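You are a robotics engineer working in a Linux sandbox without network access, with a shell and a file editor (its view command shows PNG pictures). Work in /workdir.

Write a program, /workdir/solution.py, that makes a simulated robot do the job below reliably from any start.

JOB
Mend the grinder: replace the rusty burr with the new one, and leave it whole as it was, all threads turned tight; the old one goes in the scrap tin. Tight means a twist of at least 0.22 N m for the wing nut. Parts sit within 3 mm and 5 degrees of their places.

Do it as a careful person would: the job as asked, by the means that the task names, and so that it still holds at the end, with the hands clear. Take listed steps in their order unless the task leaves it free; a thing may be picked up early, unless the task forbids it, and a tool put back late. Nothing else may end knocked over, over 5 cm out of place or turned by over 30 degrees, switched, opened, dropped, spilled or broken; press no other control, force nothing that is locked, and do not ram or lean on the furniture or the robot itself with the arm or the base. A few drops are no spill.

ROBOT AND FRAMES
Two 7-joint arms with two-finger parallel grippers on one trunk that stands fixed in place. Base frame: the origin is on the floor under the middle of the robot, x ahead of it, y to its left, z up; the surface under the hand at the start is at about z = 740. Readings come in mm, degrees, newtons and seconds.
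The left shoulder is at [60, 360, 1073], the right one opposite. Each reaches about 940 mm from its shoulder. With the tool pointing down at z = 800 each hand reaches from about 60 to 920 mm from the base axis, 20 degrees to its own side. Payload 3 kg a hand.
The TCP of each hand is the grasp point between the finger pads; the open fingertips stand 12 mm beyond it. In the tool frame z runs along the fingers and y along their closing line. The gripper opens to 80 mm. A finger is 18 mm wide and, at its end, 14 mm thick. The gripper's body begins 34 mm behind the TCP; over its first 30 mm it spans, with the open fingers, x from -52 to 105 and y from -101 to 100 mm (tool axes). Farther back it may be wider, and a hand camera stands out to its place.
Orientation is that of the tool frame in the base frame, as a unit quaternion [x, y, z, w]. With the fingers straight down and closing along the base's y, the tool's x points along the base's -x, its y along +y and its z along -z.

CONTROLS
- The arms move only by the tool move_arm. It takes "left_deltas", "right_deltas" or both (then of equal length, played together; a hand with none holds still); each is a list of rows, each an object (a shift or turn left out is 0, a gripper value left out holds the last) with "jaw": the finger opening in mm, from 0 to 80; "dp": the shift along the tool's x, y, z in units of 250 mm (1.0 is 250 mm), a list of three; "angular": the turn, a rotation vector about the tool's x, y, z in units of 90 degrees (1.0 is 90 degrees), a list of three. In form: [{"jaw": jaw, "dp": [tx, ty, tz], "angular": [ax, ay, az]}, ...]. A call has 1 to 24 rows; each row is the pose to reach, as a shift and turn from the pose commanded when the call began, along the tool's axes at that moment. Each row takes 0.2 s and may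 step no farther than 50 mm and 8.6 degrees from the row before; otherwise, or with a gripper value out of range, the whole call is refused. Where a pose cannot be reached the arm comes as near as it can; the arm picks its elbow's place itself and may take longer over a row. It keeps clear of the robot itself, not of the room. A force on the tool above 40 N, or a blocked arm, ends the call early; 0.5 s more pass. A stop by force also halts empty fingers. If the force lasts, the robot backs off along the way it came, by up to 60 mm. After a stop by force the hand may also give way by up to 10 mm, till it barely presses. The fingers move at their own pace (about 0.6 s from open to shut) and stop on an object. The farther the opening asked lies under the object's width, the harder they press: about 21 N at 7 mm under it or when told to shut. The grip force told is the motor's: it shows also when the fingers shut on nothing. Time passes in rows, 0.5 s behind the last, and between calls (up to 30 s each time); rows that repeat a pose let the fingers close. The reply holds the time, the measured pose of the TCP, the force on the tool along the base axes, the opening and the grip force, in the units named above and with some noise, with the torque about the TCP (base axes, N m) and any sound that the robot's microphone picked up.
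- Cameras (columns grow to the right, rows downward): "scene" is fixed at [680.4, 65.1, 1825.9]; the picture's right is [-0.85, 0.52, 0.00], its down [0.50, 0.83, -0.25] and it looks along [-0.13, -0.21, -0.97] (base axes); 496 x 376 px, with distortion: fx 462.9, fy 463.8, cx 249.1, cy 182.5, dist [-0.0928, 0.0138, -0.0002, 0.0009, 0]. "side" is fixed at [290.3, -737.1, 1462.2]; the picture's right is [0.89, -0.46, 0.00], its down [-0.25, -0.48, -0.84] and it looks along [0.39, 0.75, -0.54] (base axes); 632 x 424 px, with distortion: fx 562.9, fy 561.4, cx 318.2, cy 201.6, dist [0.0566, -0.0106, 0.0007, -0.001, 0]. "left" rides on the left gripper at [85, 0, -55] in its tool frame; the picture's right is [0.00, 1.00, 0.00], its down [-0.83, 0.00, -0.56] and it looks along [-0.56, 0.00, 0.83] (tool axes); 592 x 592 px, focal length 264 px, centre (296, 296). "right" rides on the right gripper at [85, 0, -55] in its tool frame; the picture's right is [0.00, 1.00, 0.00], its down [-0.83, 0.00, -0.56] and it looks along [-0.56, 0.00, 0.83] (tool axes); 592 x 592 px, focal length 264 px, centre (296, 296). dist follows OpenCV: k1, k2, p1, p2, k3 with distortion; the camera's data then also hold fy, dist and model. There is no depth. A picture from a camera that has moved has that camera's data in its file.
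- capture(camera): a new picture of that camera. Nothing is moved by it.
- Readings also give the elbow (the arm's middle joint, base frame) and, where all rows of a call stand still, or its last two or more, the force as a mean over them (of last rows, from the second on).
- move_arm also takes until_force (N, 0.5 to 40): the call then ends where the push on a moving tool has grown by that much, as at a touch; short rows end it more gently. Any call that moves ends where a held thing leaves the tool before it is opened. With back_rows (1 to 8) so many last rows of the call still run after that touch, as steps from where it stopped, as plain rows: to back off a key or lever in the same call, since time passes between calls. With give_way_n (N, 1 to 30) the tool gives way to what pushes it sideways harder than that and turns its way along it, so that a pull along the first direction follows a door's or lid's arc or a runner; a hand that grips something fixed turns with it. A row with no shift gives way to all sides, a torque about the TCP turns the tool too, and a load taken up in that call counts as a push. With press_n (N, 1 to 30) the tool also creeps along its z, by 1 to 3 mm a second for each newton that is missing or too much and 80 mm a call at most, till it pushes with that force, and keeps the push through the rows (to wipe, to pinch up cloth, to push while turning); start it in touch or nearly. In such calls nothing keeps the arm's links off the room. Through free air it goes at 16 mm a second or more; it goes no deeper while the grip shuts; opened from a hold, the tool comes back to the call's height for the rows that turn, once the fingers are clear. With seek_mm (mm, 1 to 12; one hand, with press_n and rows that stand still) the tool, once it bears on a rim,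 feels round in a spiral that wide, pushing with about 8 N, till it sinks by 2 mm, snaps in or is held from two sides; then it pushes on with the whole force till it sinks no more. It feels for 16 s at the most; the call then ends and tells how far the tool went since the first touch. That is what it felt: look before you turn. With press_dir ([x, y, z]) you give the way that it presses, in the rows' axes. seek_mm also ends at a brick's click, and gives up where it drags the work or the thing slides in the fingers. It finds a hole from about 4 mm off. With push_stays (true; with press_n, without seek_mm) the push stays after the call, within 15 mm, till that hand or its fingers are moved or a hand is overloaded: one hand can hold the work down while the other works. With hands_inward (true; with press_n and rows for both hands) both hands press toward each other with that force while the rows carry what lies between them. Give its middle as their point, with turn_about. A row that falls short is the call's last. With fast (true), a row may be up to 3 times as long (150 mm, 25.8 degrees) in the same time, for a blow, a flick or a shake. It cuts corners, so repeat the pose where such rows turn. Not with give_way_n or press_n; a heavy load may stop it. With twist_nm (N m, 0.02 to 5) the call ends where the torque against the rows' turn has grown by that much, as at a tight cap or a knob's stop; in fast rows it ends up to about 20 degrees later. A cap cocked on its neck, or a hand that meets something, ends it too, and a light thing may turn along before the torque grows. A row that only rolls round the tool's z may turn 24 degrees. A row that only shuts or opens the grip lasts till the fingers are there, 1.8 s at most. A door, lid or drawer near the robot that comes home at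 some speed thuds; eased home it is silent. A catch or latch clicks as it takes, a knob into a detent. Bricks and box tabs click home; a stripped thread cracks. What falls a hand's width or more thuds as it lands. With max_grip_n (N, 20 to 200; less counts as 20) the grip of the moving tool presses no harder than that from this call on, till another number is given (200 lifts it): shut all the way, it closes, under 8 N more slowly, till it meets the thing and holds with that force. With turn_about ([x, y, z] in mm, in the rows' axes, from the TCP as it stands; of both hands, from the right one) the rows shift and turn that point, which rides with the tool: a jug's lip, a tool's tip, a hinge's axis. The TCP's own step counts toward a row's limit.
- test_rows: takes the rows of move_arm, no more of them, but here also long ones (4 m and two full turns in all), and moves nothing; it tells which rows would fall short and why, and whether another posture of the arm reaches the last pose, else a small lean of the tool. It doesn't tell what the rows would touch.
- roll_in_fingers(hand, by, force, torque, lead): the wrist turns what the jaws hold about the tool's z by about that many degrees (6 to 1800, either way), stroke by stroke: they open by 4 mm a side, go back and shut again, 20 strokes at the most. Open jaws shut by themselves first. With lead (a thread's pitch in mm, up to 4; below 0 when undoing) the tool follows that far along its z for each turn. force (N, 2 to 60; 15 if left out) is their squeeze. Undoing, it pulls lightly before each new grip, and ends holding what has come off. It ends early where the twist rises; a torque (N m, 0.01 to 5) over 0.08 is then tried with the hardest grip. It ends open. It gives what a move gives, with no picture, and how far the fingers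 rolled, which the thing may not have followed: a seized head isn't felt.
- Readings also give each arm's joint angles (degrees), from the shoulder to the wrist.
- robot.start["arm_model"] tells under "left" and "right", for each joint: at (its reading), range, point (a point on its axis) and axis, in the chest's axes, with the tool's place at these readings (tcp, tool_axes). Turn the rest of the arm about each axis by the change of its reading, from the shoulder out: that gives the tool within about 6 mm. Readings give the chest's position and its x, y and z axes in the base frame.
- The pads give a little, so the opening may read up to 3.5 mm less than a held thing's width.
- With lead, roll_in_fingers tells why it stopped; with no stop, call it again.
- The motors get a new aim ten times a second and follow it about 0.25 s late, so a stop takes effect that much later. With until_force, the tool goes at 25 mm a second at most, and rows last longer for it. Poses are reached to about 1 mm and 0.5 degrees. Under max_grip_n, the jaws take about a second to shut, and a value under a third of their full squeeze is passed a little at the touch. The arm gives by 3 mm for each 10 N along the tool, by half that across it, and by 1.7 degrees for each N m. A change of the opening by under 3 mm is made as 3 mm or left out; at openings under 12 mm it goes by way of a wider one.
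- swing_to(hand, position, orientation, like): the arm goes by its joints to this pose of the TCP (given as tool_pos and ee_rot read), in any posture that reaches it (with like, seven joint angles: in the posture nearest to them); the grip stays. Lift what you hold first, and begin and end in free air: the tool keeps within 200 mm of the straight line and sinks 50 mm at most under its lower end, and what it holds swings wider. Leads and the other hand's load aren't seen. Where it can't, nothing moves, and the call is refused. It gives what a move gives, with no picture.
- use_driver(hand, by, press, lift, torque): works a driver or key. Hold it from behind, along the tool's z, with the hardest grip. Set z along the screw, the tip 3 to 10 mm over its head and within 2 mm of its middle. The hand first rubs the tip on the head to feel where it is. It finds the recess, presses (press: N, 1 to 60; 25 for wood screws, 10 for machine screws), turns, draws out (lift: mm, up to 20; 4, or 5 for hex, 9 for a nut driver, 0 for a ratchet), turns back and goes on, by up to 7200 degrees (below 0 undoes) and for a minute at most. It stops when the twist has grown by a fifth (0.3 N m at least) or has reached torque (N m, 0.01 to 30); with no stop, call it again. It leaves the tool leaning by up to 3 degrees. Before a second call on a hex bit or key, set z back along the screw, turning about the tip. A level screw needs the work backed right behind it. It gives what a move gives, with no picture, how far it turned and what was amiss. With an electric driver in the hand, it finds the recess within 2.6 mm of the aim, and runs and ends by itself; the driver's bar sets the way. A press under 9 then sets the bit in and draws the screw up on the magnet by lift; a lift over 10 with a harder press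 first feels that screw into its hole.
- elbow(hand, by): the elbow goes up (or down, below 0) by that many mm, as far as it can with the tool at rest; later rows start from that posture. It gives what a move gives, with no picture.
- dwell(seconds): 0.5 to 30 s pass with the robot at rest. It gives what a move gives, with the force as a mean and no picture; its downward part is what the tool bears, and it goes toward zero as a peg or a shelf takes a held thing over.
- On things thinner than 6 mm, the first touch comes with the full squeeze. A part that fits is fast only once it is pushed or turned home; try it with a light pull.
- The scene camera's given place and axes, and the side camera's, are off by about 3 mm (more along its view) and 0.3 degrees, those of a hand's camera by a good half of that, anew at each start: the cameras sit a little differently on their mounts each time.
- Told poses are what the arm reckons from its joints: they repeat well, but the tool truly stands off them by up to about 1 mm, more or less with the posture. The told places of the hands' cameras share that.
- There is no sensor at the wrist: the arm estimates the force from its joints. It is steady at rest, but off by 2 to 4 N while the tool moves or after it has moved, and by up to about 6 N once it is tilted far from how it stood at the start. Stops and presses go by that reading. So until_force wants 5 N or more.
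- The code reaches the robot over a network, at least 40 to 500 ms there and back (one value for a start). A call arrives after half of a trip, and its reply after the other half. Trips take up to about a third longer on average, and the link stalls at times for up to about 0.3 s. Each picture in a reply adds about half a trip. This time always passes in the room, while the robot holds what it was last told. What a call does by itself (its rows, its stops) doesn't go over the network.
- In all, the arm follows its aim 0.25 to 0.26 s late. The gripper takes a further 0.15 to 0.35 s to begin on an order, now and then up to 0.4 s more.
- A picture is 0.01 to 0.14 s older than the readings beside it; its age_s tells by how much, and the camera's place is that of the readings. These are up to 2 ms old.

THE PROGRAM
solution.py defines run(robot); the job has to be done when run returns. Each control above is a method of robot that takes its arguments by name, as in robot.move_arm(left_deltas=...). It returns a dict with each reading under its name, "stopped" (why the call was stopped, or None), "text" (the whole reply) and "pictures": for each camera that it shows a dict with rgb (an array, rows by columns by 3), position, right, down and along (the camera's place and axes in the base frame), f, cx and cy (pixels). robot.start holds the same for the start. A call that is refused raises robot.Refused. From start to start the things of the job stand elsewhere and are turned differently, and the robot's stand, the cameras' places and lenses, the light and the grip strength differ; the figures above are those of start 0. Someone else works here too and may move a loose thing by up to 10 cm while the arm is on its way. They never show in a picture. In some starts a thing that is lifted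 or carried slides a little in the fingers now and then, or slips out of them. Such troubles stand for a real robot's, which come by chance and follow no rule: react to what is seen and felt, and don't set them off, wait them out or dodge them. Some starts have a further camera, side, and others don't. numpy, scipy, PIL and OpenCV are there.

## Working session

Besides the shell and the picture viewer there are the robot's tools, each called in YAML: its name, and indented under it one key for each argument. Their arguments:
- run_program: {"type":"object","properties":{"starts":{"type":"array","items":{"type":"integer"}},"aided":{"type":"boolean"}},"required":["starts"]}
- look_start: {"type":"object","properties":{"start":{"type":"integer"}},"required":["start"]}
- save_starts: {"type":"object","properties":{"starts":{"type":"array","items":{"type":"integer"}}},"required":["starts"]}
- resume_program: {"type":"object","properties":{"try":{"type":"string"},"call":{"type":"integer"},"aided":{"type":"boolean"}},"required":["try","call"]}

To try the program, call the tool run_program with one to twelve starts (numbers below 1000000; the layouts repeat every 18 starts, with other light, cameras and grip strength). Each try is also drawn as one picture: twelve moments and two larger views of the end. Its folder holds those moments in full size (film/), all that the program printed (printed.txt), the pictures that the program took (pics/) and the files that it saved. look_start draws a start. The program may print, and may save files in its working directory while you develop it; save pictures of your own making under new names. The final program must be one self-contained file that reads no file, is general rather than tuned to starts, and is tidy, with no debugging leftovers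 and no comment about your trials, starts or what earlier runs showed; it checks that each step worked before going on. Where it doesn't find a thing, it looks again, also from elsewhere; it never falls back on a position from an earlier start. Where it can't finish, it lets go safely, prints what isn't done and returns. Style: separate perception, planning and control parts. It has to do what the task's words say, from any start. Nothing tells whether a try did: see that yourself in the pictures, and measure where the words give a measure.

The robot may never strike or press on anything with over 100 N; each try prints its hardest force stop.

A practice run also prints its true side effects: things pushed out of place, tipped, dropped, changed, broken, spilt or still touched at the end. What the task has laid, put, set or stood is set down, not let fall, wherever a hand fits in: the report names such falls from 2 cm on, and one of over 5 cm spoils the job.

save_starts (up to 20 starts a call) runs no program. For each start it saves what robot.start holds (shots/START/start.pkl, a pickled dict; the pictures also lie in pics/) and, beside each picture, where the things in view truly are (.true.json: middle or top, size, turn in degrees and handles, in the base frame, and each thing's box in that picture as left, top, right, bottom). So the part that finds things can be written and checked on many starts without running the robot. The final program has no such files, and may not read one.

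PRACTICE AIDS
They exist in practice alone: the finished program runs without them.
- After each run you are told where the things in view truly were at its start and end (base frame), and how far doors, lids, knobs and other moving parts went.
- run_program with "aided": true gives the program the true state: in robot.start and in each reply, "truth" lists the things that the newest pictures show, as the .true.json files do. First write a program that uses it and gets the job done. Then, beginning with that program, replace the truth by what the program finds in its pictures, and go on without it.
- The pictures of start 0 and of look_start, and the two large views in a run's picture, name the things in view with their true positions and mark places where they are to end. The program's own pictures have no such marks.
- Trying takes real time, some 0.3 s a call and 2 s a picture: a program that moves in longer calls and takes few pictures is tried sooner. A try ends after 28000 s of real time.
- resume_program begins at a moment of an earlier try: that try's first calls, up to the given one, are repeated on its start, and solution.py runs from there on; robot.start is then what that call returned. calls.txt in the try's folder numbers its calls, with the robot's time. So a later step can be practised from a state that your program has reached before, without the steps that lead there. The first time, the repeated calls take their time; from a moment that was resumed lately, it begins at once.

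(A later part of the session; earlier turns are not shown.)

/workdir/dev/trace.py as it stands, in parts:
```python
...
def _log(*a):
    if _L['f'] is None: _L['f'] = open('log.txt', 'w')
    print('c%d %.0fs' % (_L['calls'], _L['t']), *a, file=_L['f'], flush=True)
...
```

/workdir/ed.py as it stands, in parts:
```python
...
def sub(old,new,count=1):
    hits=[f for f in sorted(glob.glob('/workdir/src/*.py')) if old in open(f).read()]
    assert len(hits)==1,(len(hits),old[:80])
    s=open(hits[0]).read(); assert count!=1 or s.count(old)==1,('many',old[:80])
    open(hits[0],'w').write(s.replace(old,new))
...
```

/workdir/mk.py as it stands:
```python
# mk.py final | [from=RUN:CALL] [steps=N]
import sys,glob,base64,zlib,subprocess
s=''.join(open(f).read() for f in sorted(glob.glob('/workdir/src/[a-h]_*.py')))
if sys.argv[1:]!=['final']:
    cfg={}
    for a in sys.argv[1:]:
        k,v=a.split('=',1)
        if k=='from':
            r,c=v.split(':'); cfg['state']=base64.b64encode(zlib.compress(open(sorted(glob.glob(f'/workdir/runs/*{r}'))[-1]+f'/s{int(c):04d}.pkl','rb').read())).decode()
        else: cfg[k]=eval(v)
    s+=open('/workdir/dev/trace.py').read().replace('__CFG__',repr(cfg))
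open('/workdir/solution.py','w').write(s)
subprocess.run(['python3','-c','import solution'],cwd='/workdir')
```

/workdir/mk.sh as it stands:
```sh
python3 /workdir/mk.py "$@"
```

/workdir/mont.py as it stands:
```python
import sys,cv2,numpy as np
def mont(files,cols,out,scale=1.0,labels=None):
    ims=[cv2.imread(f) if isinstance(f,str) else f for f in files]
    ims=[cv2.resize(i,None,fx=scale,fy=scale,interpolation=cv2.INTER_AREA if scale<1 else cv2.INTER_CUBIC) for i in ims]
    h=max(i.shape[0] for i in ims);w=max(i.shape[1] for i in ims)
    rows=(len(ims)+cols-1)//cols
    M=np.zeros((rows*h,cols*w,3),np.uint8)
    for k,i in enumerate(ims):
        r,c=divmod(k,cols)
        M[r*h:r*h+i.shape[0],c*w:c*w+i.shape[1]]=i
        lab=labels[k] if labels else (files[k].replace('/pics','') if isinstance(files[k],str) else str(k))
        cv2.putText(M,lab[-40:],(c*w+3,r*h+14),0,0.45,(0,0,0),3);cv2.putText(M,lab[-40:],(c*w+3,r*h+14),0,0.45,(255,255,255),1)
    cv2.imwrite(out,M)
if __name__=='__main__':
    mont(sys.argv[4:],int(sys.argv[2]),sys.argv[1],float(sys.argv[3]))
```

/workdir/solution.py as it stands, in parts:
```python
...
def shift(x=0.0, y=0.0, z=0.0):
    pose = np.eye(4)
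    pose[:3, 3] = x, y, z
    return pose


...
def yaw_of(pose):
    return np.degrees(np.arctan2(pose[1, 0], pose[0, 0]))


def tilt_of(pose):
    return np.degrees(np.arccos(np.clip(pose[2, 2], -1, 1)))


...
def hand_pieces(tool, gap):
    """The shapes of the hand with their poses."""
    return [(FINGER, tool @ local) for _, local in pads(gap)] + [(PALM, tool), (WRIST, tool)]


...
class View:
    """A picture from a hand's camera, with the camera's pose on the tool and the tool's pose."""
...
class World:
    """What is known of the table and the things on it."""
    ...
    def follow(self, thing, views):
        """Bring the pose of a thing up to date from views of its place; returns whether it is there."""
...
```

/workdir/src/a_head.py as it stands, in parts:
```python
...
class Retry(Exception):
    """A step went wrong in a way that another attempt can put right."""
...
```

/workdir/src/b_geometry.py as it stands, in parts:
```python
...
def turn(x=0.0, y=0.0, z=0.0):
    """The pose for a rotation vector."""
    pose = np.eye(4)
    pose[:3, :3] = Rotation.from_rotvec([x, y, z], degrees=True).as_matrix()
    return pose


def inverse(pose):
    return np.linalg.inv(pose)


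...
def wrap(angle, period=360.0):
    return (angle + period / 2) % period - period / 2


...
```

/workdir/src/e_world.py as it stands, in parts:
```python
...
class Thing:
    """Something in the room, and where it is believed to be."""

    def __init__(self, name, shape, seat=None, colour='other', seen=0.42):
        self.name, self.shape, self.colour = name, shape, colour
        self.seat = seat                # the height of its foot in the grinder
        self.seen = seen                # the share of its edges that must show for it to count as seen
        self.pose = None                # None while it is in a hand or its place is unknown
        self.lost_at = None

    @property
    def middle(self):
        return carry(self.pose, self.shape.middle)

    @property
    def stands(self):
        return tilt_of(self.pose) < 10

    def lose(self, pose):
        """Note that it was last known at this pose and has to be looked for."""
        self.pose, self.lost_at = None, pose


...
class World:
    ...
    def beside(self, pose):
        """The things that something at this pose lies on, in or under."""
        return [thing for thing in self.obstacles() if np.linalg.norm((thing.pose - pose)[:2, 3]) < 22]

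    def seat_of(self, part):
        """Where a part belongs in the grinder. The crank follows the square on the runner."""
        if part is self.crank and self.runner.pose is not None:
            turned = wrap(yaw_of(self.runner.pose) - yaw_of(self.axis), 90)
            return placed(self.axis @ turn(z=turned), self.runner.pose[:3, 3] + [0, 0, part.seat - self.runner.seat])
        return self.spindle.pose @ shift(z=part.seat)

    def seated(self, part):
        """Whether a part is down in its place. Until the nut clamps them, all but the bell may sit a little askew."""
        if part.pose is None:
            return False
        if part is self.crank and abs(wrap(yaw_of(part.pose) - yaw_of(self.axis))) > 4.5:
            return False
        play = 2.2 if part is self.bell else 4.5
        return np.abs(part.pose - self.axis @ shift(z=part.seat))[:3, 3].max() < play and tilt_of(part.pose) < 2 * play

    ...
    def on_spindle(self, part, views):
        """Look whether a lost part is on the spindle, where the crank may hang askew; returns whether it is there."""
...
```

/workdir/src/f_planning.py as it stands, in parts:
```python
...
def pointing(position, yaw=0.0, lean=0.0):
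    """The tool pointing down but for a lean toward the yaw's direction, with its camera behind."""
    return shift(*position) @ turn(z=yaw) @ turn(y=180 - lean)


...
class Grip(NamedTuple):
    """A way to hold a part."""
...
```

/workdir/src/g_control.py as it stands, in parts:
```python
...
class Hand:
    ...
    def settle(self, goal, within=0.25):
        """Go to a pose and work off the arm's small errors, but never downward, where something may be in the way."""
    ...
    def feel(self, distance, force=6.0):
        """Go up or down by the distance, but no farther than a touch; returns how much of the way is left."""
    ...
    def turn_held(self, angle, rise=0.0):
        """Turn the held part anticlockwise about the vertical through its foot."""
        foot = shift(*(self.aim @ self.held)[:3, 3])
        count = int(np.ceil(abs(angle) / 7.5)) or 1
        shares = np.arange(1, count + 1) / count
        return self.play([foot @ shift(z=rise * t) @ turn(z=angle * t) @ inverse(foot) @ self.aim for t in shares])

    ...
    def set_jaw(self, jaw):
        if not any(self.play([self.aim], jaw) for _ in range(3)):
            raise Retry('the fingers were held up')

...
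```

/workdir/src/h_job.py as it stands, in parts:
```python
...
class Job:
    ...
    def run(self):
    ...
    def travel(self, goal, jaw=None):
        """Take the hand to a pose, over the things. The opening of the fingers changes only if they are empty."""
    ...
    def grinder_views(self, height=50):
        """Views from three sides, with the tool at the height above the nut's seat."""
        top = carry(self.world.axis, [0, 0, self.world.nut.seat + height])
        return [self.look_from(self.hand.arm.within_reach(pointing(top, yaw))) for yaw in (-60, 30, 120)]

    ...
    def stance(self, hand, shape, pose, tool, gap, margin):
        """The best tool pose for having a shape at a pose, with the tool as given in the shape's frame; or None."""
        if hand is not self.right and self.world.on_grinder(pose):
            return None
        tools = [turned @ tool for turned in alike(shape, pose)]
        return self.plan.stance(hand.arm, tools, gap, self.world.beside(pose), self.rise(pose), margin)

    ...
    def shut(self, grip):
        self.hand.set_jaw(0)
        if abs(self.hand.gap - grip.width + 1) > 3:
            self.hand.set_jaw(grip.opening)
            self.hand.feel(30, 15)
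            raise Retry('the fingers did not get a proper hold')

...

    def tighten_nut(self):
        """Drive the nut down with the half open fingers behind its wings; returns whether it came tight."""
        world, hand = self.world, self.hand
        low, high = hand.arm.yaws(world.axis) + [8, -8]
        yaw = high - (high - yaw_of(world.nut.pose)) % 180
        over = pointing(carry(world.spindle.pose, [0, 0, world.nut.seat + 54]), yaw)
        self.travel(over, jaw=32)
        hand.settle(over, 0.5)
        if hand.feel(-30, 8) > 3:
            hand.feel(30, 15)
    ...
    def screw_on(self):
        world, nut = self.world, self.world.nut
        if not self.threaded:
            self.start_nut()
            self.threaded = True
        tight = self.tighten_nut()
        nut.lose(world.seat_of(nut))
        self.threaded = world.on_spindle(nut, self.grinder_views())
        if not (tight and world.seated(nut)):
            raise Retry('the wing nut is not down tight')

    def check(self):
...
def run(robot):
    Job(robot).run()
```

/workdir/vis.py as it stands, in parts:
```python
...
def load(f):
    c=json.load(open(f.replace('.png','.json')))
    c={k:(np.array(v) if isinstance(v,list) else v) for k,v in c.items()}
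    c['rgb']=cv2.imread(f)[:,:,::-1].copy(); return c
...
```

View /workdir/v/p158.png

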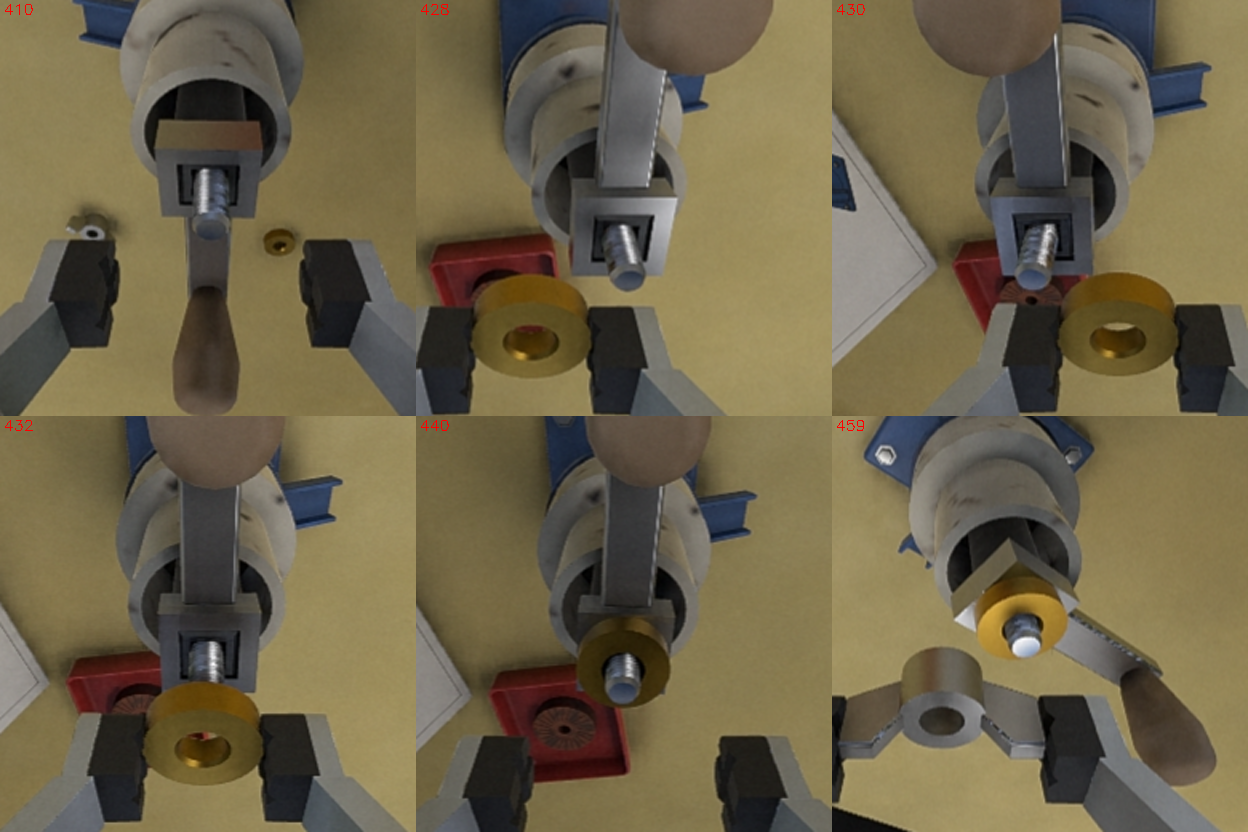

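```bash
cd /workdir; cat src/f_*.py
```

```text
# ======================================================================================
# Planning: what the arms reach, how to grip the parts, where to put them and how to get there
# ======================================================================================

def pointing(position, yaw=0.0, lean=0.0):
    """The tool pointing down but for a lean toward the yaw's direction, with its camera behind."""
    return shift(*position) @ turn(z=yaw) @ turn(y=180 - lean)


class Arm:
    """The kinematics of one arm."""

    ELBOW = (36.0, 152.0)               # the elbow is neither stretched nor folded up
    OUTWARD = 32.0                      # leaning the tool away from the shoulder by more would straighten the wrist
    LINK = 52.0                         # the radius of the forearm and the wrist

    def __init__(self, start, side):
        model = start['arm_model'][side]
        chest = placed(np.eye(4), start['chest position'])
        chest[:3, :3] = np.transpose(start['chest axes'])
        self.rest, self.ranges = np.array(model['at']), np.array(model['range']) + [2.0, -2.0]
        self.ranges[3] = self.ELBOW
        self.points, self.axes = carry(chest, model['point']), unit(model['axis'] @ chest[:3, :3].T)
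        self.tool = placed(np.eye(4), carry(chest, model['tcp']))
        self.tool[:3, :3] = chest[:3, :3] @ np.transpose(model['tool_axes'])
        self.shoulder = self.points[0]
        tool, points, _ = self.forward(np.array([0, 0, 0, self.ELBOW[0] - 5, 0, 90, 0]))
        self.reach = np.linalg.norm(points[4] - self.shoulder)
        self.wrist = carry(inverse(tool), points[4])

    def forward(self, joints):
        """The tool's pose, and a point and a direction for each joint's axis."""
        pose, points, axes = np.eye(4), [], []
        turns = Rotation.from_rotvec(self.axes * (joints - self.rest)[:, None], degrees=True).as_matrix()
        for point, axis, rotation in zip(self.points, self.axes, turns):
            points.append(carry(pose, point))
            axes.append(pose[:3, :3] @ axis)
            pose[:3, :3] = pose[:3, :3] @ rotation
            pose[:3, 3] = points[-1] - pose[:3, :3] @ point
        return pose @ self.tool, np.array(points), np.array(axes)

    def bearing(self, tool):
        x, y = tool[:2, 3] - self.shoulder[:2]
        return np.degrees(np.arctan2(y, x))

    def yaws(self, tool):
        """The least and the greatest yaw to which the last joint can roll the upright tool at this place."""
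        return np.sort(self.bearing(tool) + self.ranges[6] * np.sign(self.axes[6, 2]))

    def yaw(self, tool):
        """The tool's yaw, counted on through the last joint's whole range."""
        middle = self.yaws(tool).mean()
        return middle + wrap(np.degrees(np.arctan2(-tool[0, 1], tool[1, 1])) - middle)

    def wrist_bent(self, tool):
        return tool[:2, 2] @ unit(tool[:2, 3] - self.shoulder[:2]) < np.sin(np.radians(self.OUTWARD))

    def within_reach(self, tool):
        """The tool's pose, drawn in toward the shoulder as far as is needed to keep the elbow bent."""
        for _ in range(4):
            x, y, z = carry(inverse(tool), self.shoulder)
            excess = np.hypot(np.hypot(x, y) - np.hypot(*self.wrist[:2]), z - self.wrist[2]) - self.reach
            tool = shift(*unit(self.shoulder[:2] - tool[:2, 3]) * max(0.0, excess)) @ tool
        return tool

    def solve(self, tool):
        """Joint angles for the tool's pose, with the elbow up and the wrist bent; None if it is out of reach."""
        if not self.wrist_bent(tool):
            return None
        joints = np.array([0.0, 25.0, 0.0, 80.0, 0.0, 80.0, 0.0])
        joints[0] = self.bearing(tool) * np.sign(self.axes[0, 2])
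        joints[6] = (self.yaw(tool) - self.bearing(tool)) * np.sign(self.axes[6, 2])
        free = np.ones(7)
        for _ in range(40):
            pose, points, axes = self.forward(joints)
            error = np.r_[(tool - pose)[:3, 3] / 300, np.radians(rotation_vector(tool @ inverse(pose)))]
            if np.linalg.norm(error) < 3e-3:
                return joints
            jacobian = np.vstack([np.cross(axes, pose[:3, 3] - points).T / 300, axes.T]) * free
            step = np.degrees(jacobian.T @ np.linalg.solve(jacobian @ jacobian.T + 1e-3 * np.eye(6), error))
            joints = np.clip(joints + step * min(1, 15 / (np.abs(step).max() + 1e-9)), *self.ranges.T)
            free = np.where((joints[:, None] == self.ranges).any(1), 0.1, 1.0)
        return None

    def strain(self, joints):
        """How awkward a posture is: small with all joints in the middle of their ranges."""
        share = (joints - self.ranges.mean(1)) / np.ptp(self.ranges, axis=1) * 2
        return (0.2 * share ** 2 + share ** 6).sum()

    def links(self, joints):
        """Points along the middle of the forearm and the wrist."""
        _, points, axes = self.forward(joints)
        elbow, wrist, flange = points[3], points[4], points[6]
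        corner = flange + axes[6] * ((wrist - flange) @ axes[6])
        bulge = wrist + 78 * axes[5] * np.sign(self.axes[0, 2])
        return np.vstack([along_line(*ends, 20) for ends in ((elbow, bulge), (bulge, wrist), (wrist, corner))])

    def between(self, start, goal, length, angle):
        """Poses from start to goal, no farther apart than length and angle, rolling the way that the wrist can."""
        swing = self.yaw(goal) - self.yaw(start)
        rest = rotation_vector(inverse(start) @ turn(z=-swing) @ goal)
        way = (goal - start)[:3, 3]
        count = int(np.ceil(max(np.linalg.norm(way) / length, (abs(swing) + np.linalg.norm(rest)) / angle, 1)))
        return [placed(turn(z=swing * t) @ start @ turn(*rest * t), start[:3, 3] + way * t)
                for t in np.arange(1, count + 1) / count]


class Grip(NamedTuple):
    """A way to hold a part."""
    tool: np.ndarray                    # the tool's pose in the part's frame
    width: float
    opening: float


def grips(width, opening, *stances):
    """Grips of one width, each stance being the TCP's place ahead of the part's axis, its height and the lean."""
    return [Grip(pointing((ahead, 0, height), 0, lean), width, opening) for ahead, height, lean in stances]


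GRIPS = {
    NUT: [Grip(pointing((0, 0, 22), 90), 45.6, 58)],
    BUSH: grips(28, 45, (0, 13.3, 0), (-2, 14.5, 20)),
    CRANK: grips(29, 45, (0, 13, 0), (0, 13.5, 15)),
    BELL: grips(54, 75, (0, 73, 45), (0, 73, 56)),
    RUNNER: grips(17, 35, (0, 90, 0), (-1, 90.5, 15), (-2, 91, 30)),
    BURR: grips(54, 70, (0, 13, 0), (-1, 14.5, 15), (-2, 16, 28), (-4, 15, 56), (1, 14.5, -12), (2, 16, -24),
                (0, 16.5, 0)),
}


# Where else a part can be pinched when it has fallen: a frame whose y is the closing line, the turns of that frame
# about the part's z that do as well, and the part's width there.
ANY_TURN = range(0, 180, 15)
PINCHES = {
    NUT: [(shift(z=16) @ turn(z=90), [0], 45.6), (shift(z=7), [0], 21)],
    BUSH: [(shift(z=4), ANY_TURN, 28)],
    CRANK: [(shift(z=6.5), [0], 29), (shift(68, 0, 34), ANY_TURN, 24), (shift(40, 0, 3.5), [0], 15.2)],
    BELL: [(shift(z=55), ANY_TURN, 54), (shift(z=70), ANY_TURN, 54), (shift(0, 36.6, 6), range(0, 360, 15), 5)],
    RUNNER: [(shift(z=40), ANY_TURN, 24.6), (shift(z=64), ANY_TURN, 24.6)],
    BURR: [(shift(z=6.5), ANY_TURN, 54)],
}


def fallback_grips(shape, pose):
    """Grips from above with a level closing line, at all leans, on a part that lies in any way; each with a cost."""
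    level = np.degrees(np.arctan2(pose[2, 1], pose[2, 0])) if tilt_of(pose) % 180 > 1 else 0.0
    for frame, turns, width in PINCHES[shape]:
        for angle, side in itertools.product(turns, (1, -1)):
            pinch = pose @ shift(frame[0, 3]) @ turn(z=angle + level * (len(turns) > 1)) @ shift(-frame[0, 3]) @ frame
            x, y, slope = side * pinch[:3, 1]
            if abs(slope) < (0.45 if len(turns) == 1 or tilt_of(pose) % 180 < 30 else 0.2):
                opening = min(width + 18, 78)
                for lean, depth in itertools.product(range(-60, 61, 5), (0, 8)):
                    tool = pointing(pinch[:3, 3], np.degrees(np.arctan2(-x, y)), lean) @ shift(z=-depth)
                    rise = max(0, shape.lowest(pose) + 2.2 - FINGER.lowest(hand_pieces(tool, opening)[0][1]))
                    if rise + depth < 13:
                        cost = 0.2 * abs(lean) + 1.5 * depth + rise + 30 * abs(slope)
                        yield Grip(inverse(pose) @ shift(z=rise) @ tool, width, opening), cost


# Ways to hold the hand for a push: its lean and its roll, the opening, and the finger or fingers that push.
POKES = [(lean, roll, gap, fingers) for lean in (0, -15, 15, -30, -45, -60)
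         for roll, gap, fingers in ((0, 0, [0, 1]), (0, 78, [0]), (0, 78, [1]), (-20, 78, [0]), (20, 78, [1]))]

TILTS = np.array([(lean, roll) for lean in np.arange(-62, 63, 1.0) for roll in range(-24, 25, 6)])
TILTED_TOOLS = np.array([turn(x=roll) @ pointing((0, 0, 0), 0, lean) for lean, roll in TILTS])


def way_down(shape, held, gap):
    """The tilt of the hand in which to let go of a held part on the table so that it ends most nearly upright.

    Returns a cost, and the part's orientation at that tilt.
    """
    ups = TILTED_TOOLS[:, 2, :3]
    *fingers, palm, wrist, part = ((carry(pose, piece.corners) @ ups.T).min(0)
                                   for piece, pose in [*hand_pieces(np.eye(4), gap), (shape, held)])
    downs = -ups @ held[:3, :3]
    rests = shape.topple(downs)
    costs = angle_between(rests, DOWN) + 0.6 * angle_between(downs, rests)
    costs += np.abs(TILTS) @ [0.2, 0.4] + 6 * np.maximum(0, part - np.min(fingers, axis=0))
    costs[np.minimum(palm, wrist) < part + 6] = np.inf
    return costs.min(), placed(TILTED_TOOLS[costs.argmin()] @ held, 0)


def alike(shape, pose):
    """The poses in which a shape fills the same room. The bush is held square to the crank's hub, on which it lies."""
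    return [pose @ turn(z=yaw) for yaw in range(0, 360, 90 if shape is BUSH else shape.period or 15)]


class Planner:
    """Chooses poses and ways that an arm reaches without touching anything."""

    TRAVEL = 105.0                      # the least height over the table at which the hand and its load travel
    MARGIN = 10.0                       # kept from all things but those being worked on

    def __init__(self, world):
        self.world = world

    def clear(self, tool, gap, load=(), near=(), margin=MARGIN, links=None, without=None):
        """Whether the hand and its load, a list of (shape, pose in the tool), keep off the table and the things.

        The fingers and the load may come close to the things in near.
        """
        hand = hand_pieces(tool, gap)
        working, body = hand[:2] + [(shape, tool @ held) for shape, held in load], hand[2:]
        if min(shape.lowest(pose) for shape, pose in body) < self.world.table + 4:
            return False
        if min(shape.lowest(pose) for shape, pose in working) < self.world.table - 4:
            return False
        for thing in self.world.obstacles(without):
            points = carry(thing.pose, thing.shape.skin)
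            if thing in near:
                checks = [(piece, 1.0) for piece in body] + [(piece, -1.0) for piece in working[:2]]
            else:
                checks = [(piece, margin) for piece in working + body]
            if any(shape.touches(carry(inverse(pose), points), room) for (shape, pose), room in checks):
                return False
            if links is not None and cdist(links, points[::5]).min() < Arm.LINK + margin:
                return False
        return True

    def stance(self, arm, tools, gap, near, rise, margin=MARGIN):
        """The least awkward of the tool poses that is clear and within reach, as is the way up from it; or None."""
        def free(tool, heights, room):
            return all(self.clear(shift(z=height) @ tool, gap, near=near, margin=room) for height in heights)

        options = []
        for tool in tools:
            if free(tool, np.linspace(0, rise, 4), margin):
                low = arm.solve(tool)
                high = None if low is None else arm.solve(shift(z=rise) @ tool)
                if high is not None and self.clear(tool, gap, near=near, margin=margin, links=arm.links(low)):
                    options.append((arm.strain(low) + arm.strain(high), tool))
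        ranked = (tool for _, tool in sorted(options, key=lambda option: option[0]))
        return next((tool for tool in ranked if free(tool, range(10, 260, 20), min(margin, 5))), None)

    def route(self, arm, start, goal, gap, load, pace):
        """Poses that lead up from start, and poses that lead across and down to goal, no higher than is needed.

        Where a leaning tool would straighten the wrist on its way round, it is stood upright for the turn.
        """
        def least_height(tool):
            pieces = hand_pieces(tool, gap) + [(shape, tool @ held) for shape, held in load]
            return tool[2, 3] + self.world.table + self.TRAVEL - min(shape.lowest(pose) for shape, pose in pieces)

        def way(stations):
            return stations[:1] + [pose for a, b in zip(stations, stations[1:]) for pose in arm.between(a, b, *pace)]

        stations = [start, goal]
        if not all(map(arm.wrist_bent, way(stations))):
            stations[1:1] = [pointing(pose[:3, 3], arm.yaw(pose)) for pose in stations]
        floor = max(map(least_height, way(stations)))
        for margin, extra in itertools.product((15, 8, 3), range(0, 260, 20)):
            raised = [shift(z=max(0, floor + extra - pose[2, 3])) @ pose for pose in stations]
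            across = [arm.within_reach(pose) for pose in way(raised)]
            if all(self.clear(pose, gap, load, margin=min(margin, 3) if index == 0 else margin)
                   for index, pose in enumerate(across[:-1])):
                up, down = (list(map(arm.within_reach, way(ends))) for ends in ([start, raised[0]], [raised[-1], goal]))
                return up[1:], across + down[:-1] + [goal]
        raise Retry('there is no clear way')

    def righting(self, part, hands):
        """A hand, a grip and a tool pose to take a part that lies awkwardly, so as to set it down better; or None."""
        options, known = [], {}
        for grip, cost in fallback_grips(part.shape, part.pose):
            tool = part.pose @ grip.tool
            heights = [shape.lowest(pose) - self.world.table for shape, pose in hand_pieces(tool, grip.opening)]
            if min(heights[:2]) > 0.5 and min(heights[2:]) > 5:
                held = inverse(grip.tool)
                key = tuple(held[:3, 2:].round(2).flat) + (part.shape.period and held[0, 0].round(2),)
                if key not in known:
                    known[key] = way_down(part.shape, held, grip.width)[0]
                options.append((cost + known[key], grip, tool))
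        trials = [(cost + penalty + 5 * index, margin, hand, grip, tool) for cost, grip, tool in options
                  for margin, penalty in ((10, 0), (5, 10), (2, 25)) for index, hand in enumerate(hands)]
        for _, margin, hand, grip, tool in sorted(trials, key=lambda trial: trial[0]):
            if self.stance(hand.arm, [tool], grip.opening, self.world.beside(part.pose), 70, margin) is not None:
                return hand, grip, tool
        return None

    def ways_out(self, part):
        """The shifts that take a part farther from the other things, above all the tall ones; the best first."""
        others = np.vstack([carry(pose, shape.skin) for shape, pose in self.world.pieces(part)])
        lowness = np.maximum(0, self.world.table + 60 - others[:, 2])

        def room(way):
            return (np.linalg.norm((others - part.middle - way)[:, :2], axis=1) + lowness).min()

        def free(way):
            return not any(part.shape.touches(carry(inverse(shift(*way * share - DOWN) @ part.pose), others), -1.0)
                           for share in (0.25, 0.5, 0.75, 1.0))

        ways = [length * turn(z=angle)[:3, 0] for angle in range(0, 360, 15) for length in (30, 70)]
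        return sorted((way for way in ways if room(way) > room(0) + 3 and free(way)), key=room, reverse=True)

    def pushing(self, part, hands):
        """A hand, an opening and the tool's first and last pose to push a cornered part out; or None."""
        points = carry(part.pose, part.shape.skin)
        low = points[points[:, 2] < points[:, 2].min() + 14]
        for margin, way in itertools.product((6, 2.5), self.ways_out(part)):
            ahead = unit(way)
            lane = low[np.abs(np.cross(low - low.mean(0), ahead)[:, 2]) < 16]
            back = low.mean(0) - ahead * (((low.mean(0) - lane) @ ahead).max(initial=0) + 4)
            for (lean, roll, gap, fingers), yaw in itertools.product(POKES, range(0, 360, 15)):
                tool = turn(z=yaw) @ turn(x=roll) @ pointing((0, 0, 0), 0, lean)
                corners = np.vstack([carry(hand_pieces(tool, gap)[finger][1], FINGER.corners) for finger in fingers])
                tip = corners[corners[:, 2] < corners[:, 2].min() + 20]
                front = tip.mean(0) + ahead * ((tip - tip.mean(0)) @ ahead).max()
                first = placed(tool, [*(back - front)[:2], low[:, 2].min() + 3 - corners[:, 2].min()])
                sweep = [shift(*(way + 4 * ahead) * share) @ first for share in (0, 1, 0.5, 0.25, 0.75)]
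                if all(self.clear(pose, gap, margin=margin, without=part) for pose in [*sweep, shift(z=50) @ sweep[1]]):
                    for hand in hands:
                        reaches = hand.arm.solve(sweep[1]) is not None
                        if reaches and self.stance(hand.arm, [first], gap, [part], 70, margin) is not None:
                            return hand, gap, first, sweep[1]
        return None

    def lookouts(self, arm, place, height, yaws):
        """Tool poses from which the camera sees a place, at the height or as little above it as can be."""
        for yaw in arm.bearing(shift(*place)) + np.array(yaws):
            for rise, back in itertools.product(range(height, height + 160, 50), (0.3, 0.0, 0.6, 1.0)):
                tool = pointing((*place[:2], self.world.table + rise), yaw) @ shift(x=back * rise)
                sight = along_line(place, (tool @ CAMERA_MOUNT)[:3, 3], 4)[8:]
                hidden = any(shape.holds(carry(inverse(pose), sight)).any() for shape, pose in self.world.pieces())
                if not hidden and self.stance(arm, [tool], 80, (), 20, 20) is not None:
                    yield tool
                    break

    def parking(self, part, arms):
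        """Free places well within the table, away from the other things and handy for all the arms; the best first."""
        world = self.world
        room = cv2.distanceTransform(world.bare.astype(np.uint8), cv2.DIST_L2, 5)[::4, ::4] * world.CELL
        places, room = world.grid()[::4, ::4][room > part.shape.radius + 35], room[room > part.shape.radius + 35]
        cost = 0.1 * np.linalg.norm(places - world.base.pose[:3, 3], axis=1) + np.maximum(0, 150 - room)
        for arm in arms:
            reach = np.linalg.norm((places - arm.shoulder)[:, :2], axis=1)
            cost += np.maximum(0, 500 - reach) + 2 * np.maximum(0, reach - 700)
        for thing in world.obstacles():
            apart = cdist(places[:, :2], carry(thing.pose, thing.shape.skin[::7])[:, :2]).min(1)
            wanted = 150 if max(thing.shape.height, part.shape.height) > 45 else 80
            cost += np.maximum(0, wanted - apart) + 1000 * (apart < part.shape.radius + 20)
        return places[np.argsort(cost)]
```

```bash
cd /workdir; cat vis.py | head -40; cat ed.py; cat x1.txt; python3 - <<'EOF'
import pickle,glob
d=pickle.load(open(sorted(glob.glob('runs/047_start139/v*.pkl'))[-1],'rb'))
print(d['tag']); 
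for t in d['truth']: print({k:v for k,v in t.items() if k in('name','centre','yaw','tilt')})
EOF
```

```text
import json,cv2,numpy as np,glob
from mont import mont
def load(f):
    c=json.load(open(f.replace('.png','.json')))
    c={k:(np.array(v) if isinstance(v,list) else v) for k,v in c.items()}
    c['rgb']=cv2.imread(f)[:,:,::-1].copy(); return c
def proj(c,P):
    d=np.asarray(P,float)-c['position']
    x=d@c['right']/(d@c['along']); y=d@c['down']/(d@c['along'])
    if 'dist' in c:
        k1,k2,p1,p2,k3=c['dist']; r=x*x+y*y; g=1+k1*r+k2*r*r+k3*r**3
        x,y=x*g+2*p1*x*y+p2*(r+2*x*x),y*g+p1*(r+2*y*y)+2*p2*x*y
    return np.stack([c['cx']+c['f']*x,c['cy']+c.get('fy',c['f'])*y],-1)
def rect(c,o,u,v,ur,vr,s=8,grid=10,off=-0.5):
    """picture of plane o+a*u+b*v ; a to the right, b up"""
    a=np.arange(ur[0],ur[1],1/s); b=np.arange(vr[1],vr[0],-1/s)
    P=np.array(o,float)+a[None,:,None]*np.array(u,float)+b[:,None,None]*np.array(v,float)
    q=(proj(c,P)+off).astype(np.float32)
    im=cv2.remap(c['rgb'][:,:,::-1].copy(),q[...,0],q[...,1],cv2.INTER_CUBIC)
    if grid:
        for x in np.arange(np.ceil(ur[0]/grid)*grid,ur[1],grid):
            for y in np.arange(np.ceil(vr[0]/grid)*grid,vr[1],grid):
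                p=(int(round((x-ur[0])*s)),int(round((vr[1]-y)*s)))
                cv2.drawMarker(im,p,(0,255,0),cv2.MARKER_CROSS,5)
            cv2.putText(im,'%g'%x,(int((x-ur[0])*s),im.shape[0]-4),0,0.4,(0,0,255),1)
        for y in np.arange(np.ceil(vr[0]/grid)*grid,vr[1],grid):
            cv2.putText(im,'%g'%y,(0,int((vr[1]-y)*s)),0,0.4,(0,0,255),1)
    return im
def gam(im,g=0.7): return (255*(im/255.)**g).astype(np.uint8)
import glob
def sub(old,new,count=1):
    hits=[f for f in sorted(glob.glob('/workdir/src/*.py')) if old in open(f).read()]
    assert len(hits)==1,(len(hits),old[:80])
    s=open(hits[0]).read(); assert count!=1 or s.count(old)==1,('many',old[:80])
    open(hits[0],'w').write(s.replace(old,new))
def span(a,b,new):
    hits=[f for f in sorted(glob.glob('/workdir/src/*.py')) if a in open(f).read()]
    assert len(hits)==1,(len(hits),a)
    s=open(hits[0]).read(); i=s.index(a); j=s.index(b,i+1) if b else len(s)
    open(hits[0],'w').write(s[:i]+new+s[j:])
for h in job.hands: h.aim=h.tool
w.nut.lose(w.nut.pose); job.run()
check.grinder_views.look_from
{'name': 'burr', 'centre': [771.0, -40.0, 811.0], 'yaw': -21.0, 'tilt': 0}
{'name': 'grinder runner', 'centre': [771.0, -39.0, 861.0], 'yaw': -92.0, 'tilt': 0}
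{'name': 'grinder bell', 'centre': [771.0, -39.0, 841.0], 'yaw': -78.0, 'tilt': 0}
{'name': 'grinder crank', 'centre': [769.0, -72.0, 916.0], 'yaw': -93.0, 'tilt': 1}
{'name': 'brass bush', 'centre': [771.0, -39.0, 909.0], 'yaw': -92.0, 'tilt': 0}
{'name': 'wing nut', 'centre': [770.0, -40.0, 924.0], 'yaw': 20.0, 'tilt': 0}
{'name': 'rusty burr', 'centre': [633.0, 192.0, 750.0], 'yaw': -45.0, 'tilt': 0}
{'name': 'scrap tin', 'centre': [632.0, 192.0, 752.0], 'yaw': -120.0, 'tilt': 0}
{'name': 'grinder leaflet', 'centre': [1053.0, 80.0, 873.0], 'yaw': -91.0, 'tilt': 0}
{'name': 'folded teal t-shirt', 'centre': [625.0, 860.0, 750.0], 'yaw': -91.0, 'tilt': 0}
```

```bash
cd /workdir; cat > cy.py <<'EOF'
"""crank yaw from the views after tightening: follow from the stale pose, twice, or from the seat"""
import pickle,glob,sys,cv2,numpy as np
from solution import *
from multiprocessing import Pool
def view(d):
    p=dict(d['pic']); p['rgb']=cv2.imdecode(p.pop('png'),1)
    return View(p,d['mount'],d['tool'],hand_pieces(d['tool'],d['gap'])[:3])
def one(r):
    ds=[pickle.load(open(f,'rb')) for f in sorted(glob.glob(r+'/v*.pkl'))[-6:-3]]
    if not ds[0]['tag'].startswith('screw_on'): return r,ds[0]['tag']
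    vs=[view(d) for d in ds]; w=World(); w.axis=ds[0]['axis']; w.table=ds[0]['table']
    for t in w.things: t.pose=ds[0]['poses'][t.name]
    tr=[t for t in ds[0]['truth'] if t['name']=='grinder crank'][0]
    out=[]
    for _ in range(2):
        w.follow(w.crank,vs); out.append((yaw_of(w.crank.pose),tilt_of(w.crank.pose)))
    w.crank.pose=w.axis@shift(z=152); w.follow(w.crank,vs); out.append((yaw_of(w.crank.pose),tilt_of(w.crank.pose)))
    return r[-12:],tr['yaw'],' '.join('%.1f/t%.1f'%o for o in out)
if __name__=='__main__':
    for o in Pool(6).map(one,sorted(glob.glob('runs/047_start*')+glob.glob('runs/039_start*'))): print(*o)
EOF
nproc; python3 cy.py
```

```text
2
039_start100 -91.0 -91.1/t0.0 -91.1/t0.0 -91.1/t0.0
039_start105 -90.0 -89.0/t0.0 -90.0/t0.0 -90.0/t0.0
039_start106 -91.0 -91.1/t0.0 -91.2/t0.0 -91.2/t0.0
039_start107 -90.0 -90.0/t0.0 -90.0/t0.0 -90.0/t0.0
039_start108 -91.0 -90.8/t0.0 -90.8/t0.0 -90.8/t0.0
039_start109 -90.0 -90.3/t0.0 -90.3/t0.0 -90.3/t0.0
039_start110 -90.0 -90.3/t0.0 -90.3/t0.0 -90.3/t0.0
039_start111 -90.0 -90.3/t0.0 -90.3/t0.0 -90.3/t0.0
039_start112 -91.0 -90.7/t0.0 -90.7/t0.0 -90.7/t0.0
039_start113 -91.0 -90.9/t0.0 -90.9/t0.0 -90.9/t0.0
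039_start114 -91.0 -91.6/t0.0 -91.6/t0.0 -91.6/t0.0
/039_start98 -90.0 -90.4/t0.0 -90.4/t0.0 -90.4/t0.0
047_start139 -93.0 -92.7/t0.0 -92.8/t0.0 -92.7/t0.0
047_start140 -92.0 -91.5/t0.0 -91.5/t0.0 -91.5/t0.0
047_start141 -91.0 -90.5/t0.0 -90.5/t0.0 -90.5/t0.0
047_start142 -91.0 -90.8/t0.0 -90.8/t0.0 -90.8/t0.0
047_start143 -91.0 -90.6/t0.0 -90.6/t0.0 -90.6/t0.0
047_start144 -91.0 -90.8/t0.0 -90.9/t0.0 -90.9/t0.0
047_start145 -93.0 -93.1/t0.0 -93.1/t0.0 -93.1/t0.0
047_start146 -91.0 -90.1/t2.1 -91.0/t0.0 -91.1/t0.0
047_start147 -91.0 -90.7/t0.0 -90.7/t0.0 -90.7/t0.0
047_start148 -90.0 -90.3/t0.0 -90.3/t0.0 -90.3/t0.0
047_start149 -91.0 -90.9/t0.0 -90.9/t0.0 -90.9/t0.0
047_start150 -91.0 -90.5/t0.0 -90.5/t0.0 -90.5/t0.0
```

```bash
cd /workdir; python3 - <<'EOF'
from ed import *
sub('''                (0, 16.5, 0)),
}
''','''                (0, 16.5, 0)),
}
KNOB_GRIP = Grip(pointing((68, 0, 35)), 24, 50)
''')
sub('''    def seated(self, part):
''','''    @property
    def crank_turn(self):
        """How far anticlockwise the crank stands from where it was found."""
        return wrap(yaw_of(self.crank.pose) - yaw_of(self.axis))

    def seated(self, part):
''')
sub('''        if part.pose is None:
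            return False
        if part is self.crank and abs(wrap(yaw_of(part.pose) - yaw_of(self.axis))) > 4.5:
            return False
''','''        if part.pose is None or part is self.crank and abs(self.crank_turn) > 4.5:
            return False
''')
sub('''    def tighten_nut(self):
''','''    def straighten_crank(self):
        """Turn the crank back by its knob, if the work on the parts above it has turned it."""
        world, hand, crank = self.world, self.hand, self.world.crank
        world.follow(crank, self.grinder_views(60))
        tools = [crank.pose @ KNOB_GRIP.tool @ turn(z=yaw) for yaw in (0, 180)]
        tool = self.plan.stance(hand.arm, tools, KNOB_GRIP.opening, world.beside(crank.pose), 40, 5)
        if abs(world.crank_turn) < 1.5 or tool is None:
            return
        self.travel(shift(z=35) @ tool, KNOB_GRIP.opening)
        hand.settle(shift(z=30) @ tool, 0.5)
        if hand.feel(-30, 8) < 3:
            self.shut(KNOB_GRIP)
            hand.held = inverse(tool) @ crank.pose
            hand.turn_held(-world.crank_turn)
            crank.pose = hand.tool @ hand.held
            hand.set_jaw(KNOB_GRIP.opening)
        hand.feel(35, 15)

    def tighten_nut(self):
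''')
sub('''        tight = self.tighten_nut()
        nut.lose(world.seat_of(nut))
        self.threaded = world.on_spindle(nut, self.grinder_views())
        if not (tight and world.seated(nut)):
            raise Retry('the wing nut is not down tight')
''','''        self.straighten_crank()
        tight = self.tighten_nut()
        nut.lose(world.seat_of(nut))
        views = self.grinder_views()
        self.threaded = world.on_spindle(nut, views)
        if not (tight and world.seated(nut)):
            raise Retry('the wing nut is not down tight')
        if world.follow(world.crank, views) and abs(world.crank_turn) > 3:
            raise Retry('the crank has turned along with the nut')
''')
EOF
grep -n "def wrap" -A4 src/b_geometry.py; grep -n "def yaw_of" -A5 src/b_geometry.py; ls runs/047_start139/s0*; ls runs/047_start145/s0*; grep STEP runs/047_start139/log.txt runs/047_start145/log.txt | grep -E "screw|check"; python3 - <<'EOF'
import json,glob
for f in sorted(glob.glob('/workdir/runs/047_start*/log.txt')):
    print([l.split('AXIS')[1][:24] for l in open(f) if 'AXIS' in l][-1], f[-18:-8])
EOF
```

```text
52:def wrap(angle, period=360.0):
53-    return (angle + period / 2) % period - period / 2
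54-
55-
56-def unit(vectors):
40:def yaw_of(pose):
41-    return np.degrees(np.arctan2(pose[1, 0], pose[0, 0]))
42-
43-
44-def tilt_of(pose):
45-    return np.degrees(np.arccos(np.clip(pose[2, 2], -1, 1)))
runs/047_start139/s0000.pkl
runs/047_start139/s0007.pkl
runs/047_start139/s0014.pkl
runs/047_start139/s0084.pkl
runs/047_start139/s0107.pkl
runs/047_start139/s0130.pkl
runs/047_start139/s0151.pkl
runs/047_start139/s0170.pkl
runs/047_start139/s0211.pkl
runs/047_start139/s0216.pkl
runs/047_start139/s0267.pkl
runs/047_start139/s0295.pkl
runs/047_start139/s0327.pkl
runs/047_start139/s0366.pkl
runs/047_start139/s0392.pkl
runs/047_start139/s0502.pkl
runs/047_start139/s0511.pkl
runs/047_start145/s0000.pkl
runs/047_start145/s0007.pkl
runs/047_start145/s0014.pkl
runs/047_start145/s0078.pkl
runs/047_start145/s0098.pkl
runs/047_start145/s0120.pkl
runs/047_start145/s0146.pkl
runs/047_start145/s0173.pkl
runs/047_start145/s0222.pkl
runs/047_start145/s0277.pkl
runs/047_start145/s0282.pkl
runs/047_start145/s0315.pkl
runs/047_start145/s0322.pkl
runs/047_start145/s0349.pkl
runs/047_start145/s0383.pkl
runs/047_start145/s0410.pkl
runs/047_start145/s0427.pkl
runs/047_start145/s0537.pkl
runs/047_start145/s0546.pkl
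runs/047_start139/log.txt:c392 835s STEP screw the wing nut tight
runs/047_start139/log.txt:c502 1143s STEP check the work
runs/047_start145/log.txt:c410 1052s STEP screw the wing nut tight
runs/047_start145/log.txt:c427 1091s STEP screw the wing nut tight
runs/047_start145/log.txt:c537 1449s STEP check the work
 [770.4 -39.8 740.4] y-9 7_start139
 [ 669.7 -139.9  740.7]  7_start140
 [719.6  10.1 739.9] y-8 7_start141
 [ 670.3 -239.8  741. ]  7_start142
 [ 670.3 -191.   740.5]  7_start143
 [ 670.3 -190.4  740.2]  7_start144
 [ 720.  -189.8  740.5]  7_start145
 [ 669.9 -140.2  740.2]  7_start146
 [ 669.6 -140.7  740.4]  7_start147
 [720.1 -89.5 740.9] y-8 7_start148
 [ 669.9 -139.9  740. ]  7_start149
 [ 670.  -189.6  740.5]  7_start150
```

```bash
cd /workdir; sh mk.sh from=047_start139:392
```

```text
(no output)
```

resume_program:
  try: "047_start139"
  call: 392
  aided: true

```text
start 139: the program ran to its end; ended at 1200 s after 134 calls; force stops 0; side effects: none; picture: runs/049_start139/film.png
truly, at the start (base frame, mm): burr middle [770.0, -169.0, 746.0], turned 23.0 degrees; grinder runner middle [770.0, -40.0, 861.0], turned -90.0 degrees; grinder bell middle [770.0, -40.0, 841.0], turned -90.0 degrees; grinder crank middle [770.0, -73.0, 916.0], turned -90.0 degrees; brass bush middle [770.0, -40.0, 909.0], turned -90.0 degrees; wing nut middle [770.0, -40.0, 924.0], turned -90.0 degrees; scrap tin top [631.0, 192.0, 744.0], turned -120.0 degrees; scrap tin middle [631.0, 192.0, 752.0], turned -120.0 degrees
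truly, at the end (base frame, mm): burr middle [771.0, -40.0, 811.0], turned -21.0 degrees; grinder runner middle [770.0, -39.0, 861.0], turned -90.0 degrees; grinder bell middle [771.0, -39.0, 841.0], turned -78.0 degrees; grinder crank middle [770.0, -72.0, 916.0], turned -91.0 degrees; brass bush middle [771.0, -39.0, 909.0], turned -90.0 degrees; wing nut middle [770.0, -40.0, 924.0], turned 16.0 degrees; rusty burr middle [633.0, 192.0, 750.0], turned -45.0 degrees; scrap tin top [632.0, 192.0, 744.0], turned -120.0 degrees; folded teal t-shirt middle [622.0, 855.0, 771.0], turned -89.0 degrees; folded teal t-shirt middle [625.0, 860.0, 750.0], turned -91.0 degrees
Done: the new burr is fitted, the nut is tight and the rusty burr is in the tin.
```

```bash
cd /workdir; grep -E "straighten|FOLLOW crank|TROUBLE|shut" runs/049_start139/log.txt | sed 's/  */ /g' | cut -c1-190; cat > x2.txt <<'EOF'
for h in job.hands: h.aim=h.tool
true_axis=w.axis
w.axis=true_axis@turn(z=-7); job.straighten_crank(); w.axis=true_axis
w.follow(w.crank,job.grinder_views()); _log('DISTURBED',w.crank_turn)
job.threaded=True
job.steps=lambda: [('screw', job.screw_on), ('check', job.check)]
job.run()
EOF
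sh mk.sh from=047_start145:537 "exp=open('/workdir/x2.txt').read()"
```

```text
c16 862s fetch.take.shut r [ 670.2 -240.6 762.2] y59 l0 e [-0.9 0.8 -3.9] gap 45.2 F [ 1.5 -1.7 2. ] Tz -0.17 J4,41,7,109,-8,31,-43 
c45 919s FOLLOW crank True 0.61 [771.3 -38.8 893.9] y-92.5 t4.6 err [ 0.3 -0.3 0.8] tyaw -92 ttilt 5
c46 924s screw_on.straighten_crank.travel r [ 767.2 -108.9 958.3] y87 l5 e [-0.3 0.3 -0.2] gap 50.0 F [-0.5 -1. 2.8] Tz 0.11 J8,42,14,75,-7,61,-65 
c47 926s screw_on.straighten_crank r [ 767.4 -108.8 953.2] y87 l5 e [-0.1 0.4 -0.3] gap 50.0 F [ 0.1 -1.3 3.8] Tz 0.25 J8,43,14,75,-7,61,-65 
c48 928s screw_on.straighten_crank r [ 767.6 -108.8 923.4] y87 l5 e [ 0.1 0.4 -0.1] gap 50.0 F [ 0.9 -1.1 1.6] Tz 0.07 J9,45,14,76,-7,58,-65 {'until_force': 8} 
c49 930s screw_on.straighten_crank.shut r [ 767.5 -108.8 923.5] y87 l5 e [-0. 0.4 -0. ] gap 22.4 F [ 0.8 -1.1 1.7] Tz 0.07 J9,45,14,76,-7,58,-65 
c50 931s screw_on.straighten_crank r [ 770. -109.1 923.8] y90 l5 e [-0.4 0.2 0.3] gap 22.4 F [-0.6 -1.1 1.2] Tz 0.11 J8,45,15,74,-7,59,-68 
c51 932s screw_on.straighten_crank r [ 770. -109.1 923.8] y90 l5 e [-0.4 0.2 0.3] gap 50.4 F [ 0.2 -1.5 1.1] Tz 0.07 J8,45,15,74,-7,59,-68 
c52 935s screw_on.straighten_crank r [ 770.6 -108.8 958.3] y90 l5 e [ 0.2 0.5 -0.2] gap 50.4 F [-0.6 -2.1 2.2] Tz 0.09 J8,43,15,73,-7,62,-68 {'until_force': 15} 
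c124 1164s FOLLOW crank True 0.57 [770.8 -39.4 892.8] y-90.5 t0.0 err [ 0.5 -0.1 1.3] tyaw -91 ttilt 1
c133 1190s FOLLOW crank True 0.65 [770.7 -39.4 892.7] y-90.6 t0.0 err [ 0.4 -0.2 1.2] tyaw -91 ttilt 1
```

resume_program:
  try: "047_start145"
  call: 537
  aided: true

```text
start 145: the program ran to its end; ended at 1643 s after 67 calls; force stops 0; side effects: none; picture: runs/050_start145/film.png
truly, at the start (base frame, mm): burr middle [673.0, -58.0, 746.0], turned -116.0 degrees; grinder runner middle [720.0, -190.0, 861.0], turned -90.0 degrees; grinder bell middle [720.0, -190.0, 841.0], turned -90.0 degrees; grinder crank middle [720.0, -223.0, 916.0], turned -90.0 degrees; brass bush middle [720.0, -190.0, 909.0], turned -90.0 degrees; wing nut middle [720.0, -190.0, 924.0], turned -90.0 degrees; scrap tin top [660.0, 108.0, 744.0], turned -93.0 degrees; scrap tin middle [660.0, 108.0, 752.0], turned -93.0 degrees
truly, at the end (base frame, mm): burr middle [721.0, -190.0, 811.0], turned -165.0 degrees; grinder runner middle [720.0, -190.0, 861.0], turned -93.0 degrees; grinder bell middle [720.0, -190.0, 841.0], turned -95.0 degrees; grinder crank middle [720.0, -223.0, 916.0], turned -91.0 degrees; brass bush middle [721.0, -190.0, 909.0], turned -88.0 degrees; wing nut middle [720.0, -190.0, 924.0], turned 12.0 degrees; rusty burr middle [663.0, 108.0, 750.0], turned -34.0 degrees; scrap tin top [662.0, 108.0, 744.0], turned -93.0 degrees; folded teal t-shirt middle [572.0, 705.0, 771.0], turned -89.0 degrees; folded teal t-shirt middle [575.0, 709.0, 750.0], turned -91.0 degrees
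Done: the new burr is fitted, the nut is tight and the rusty burr is in the tin.
```

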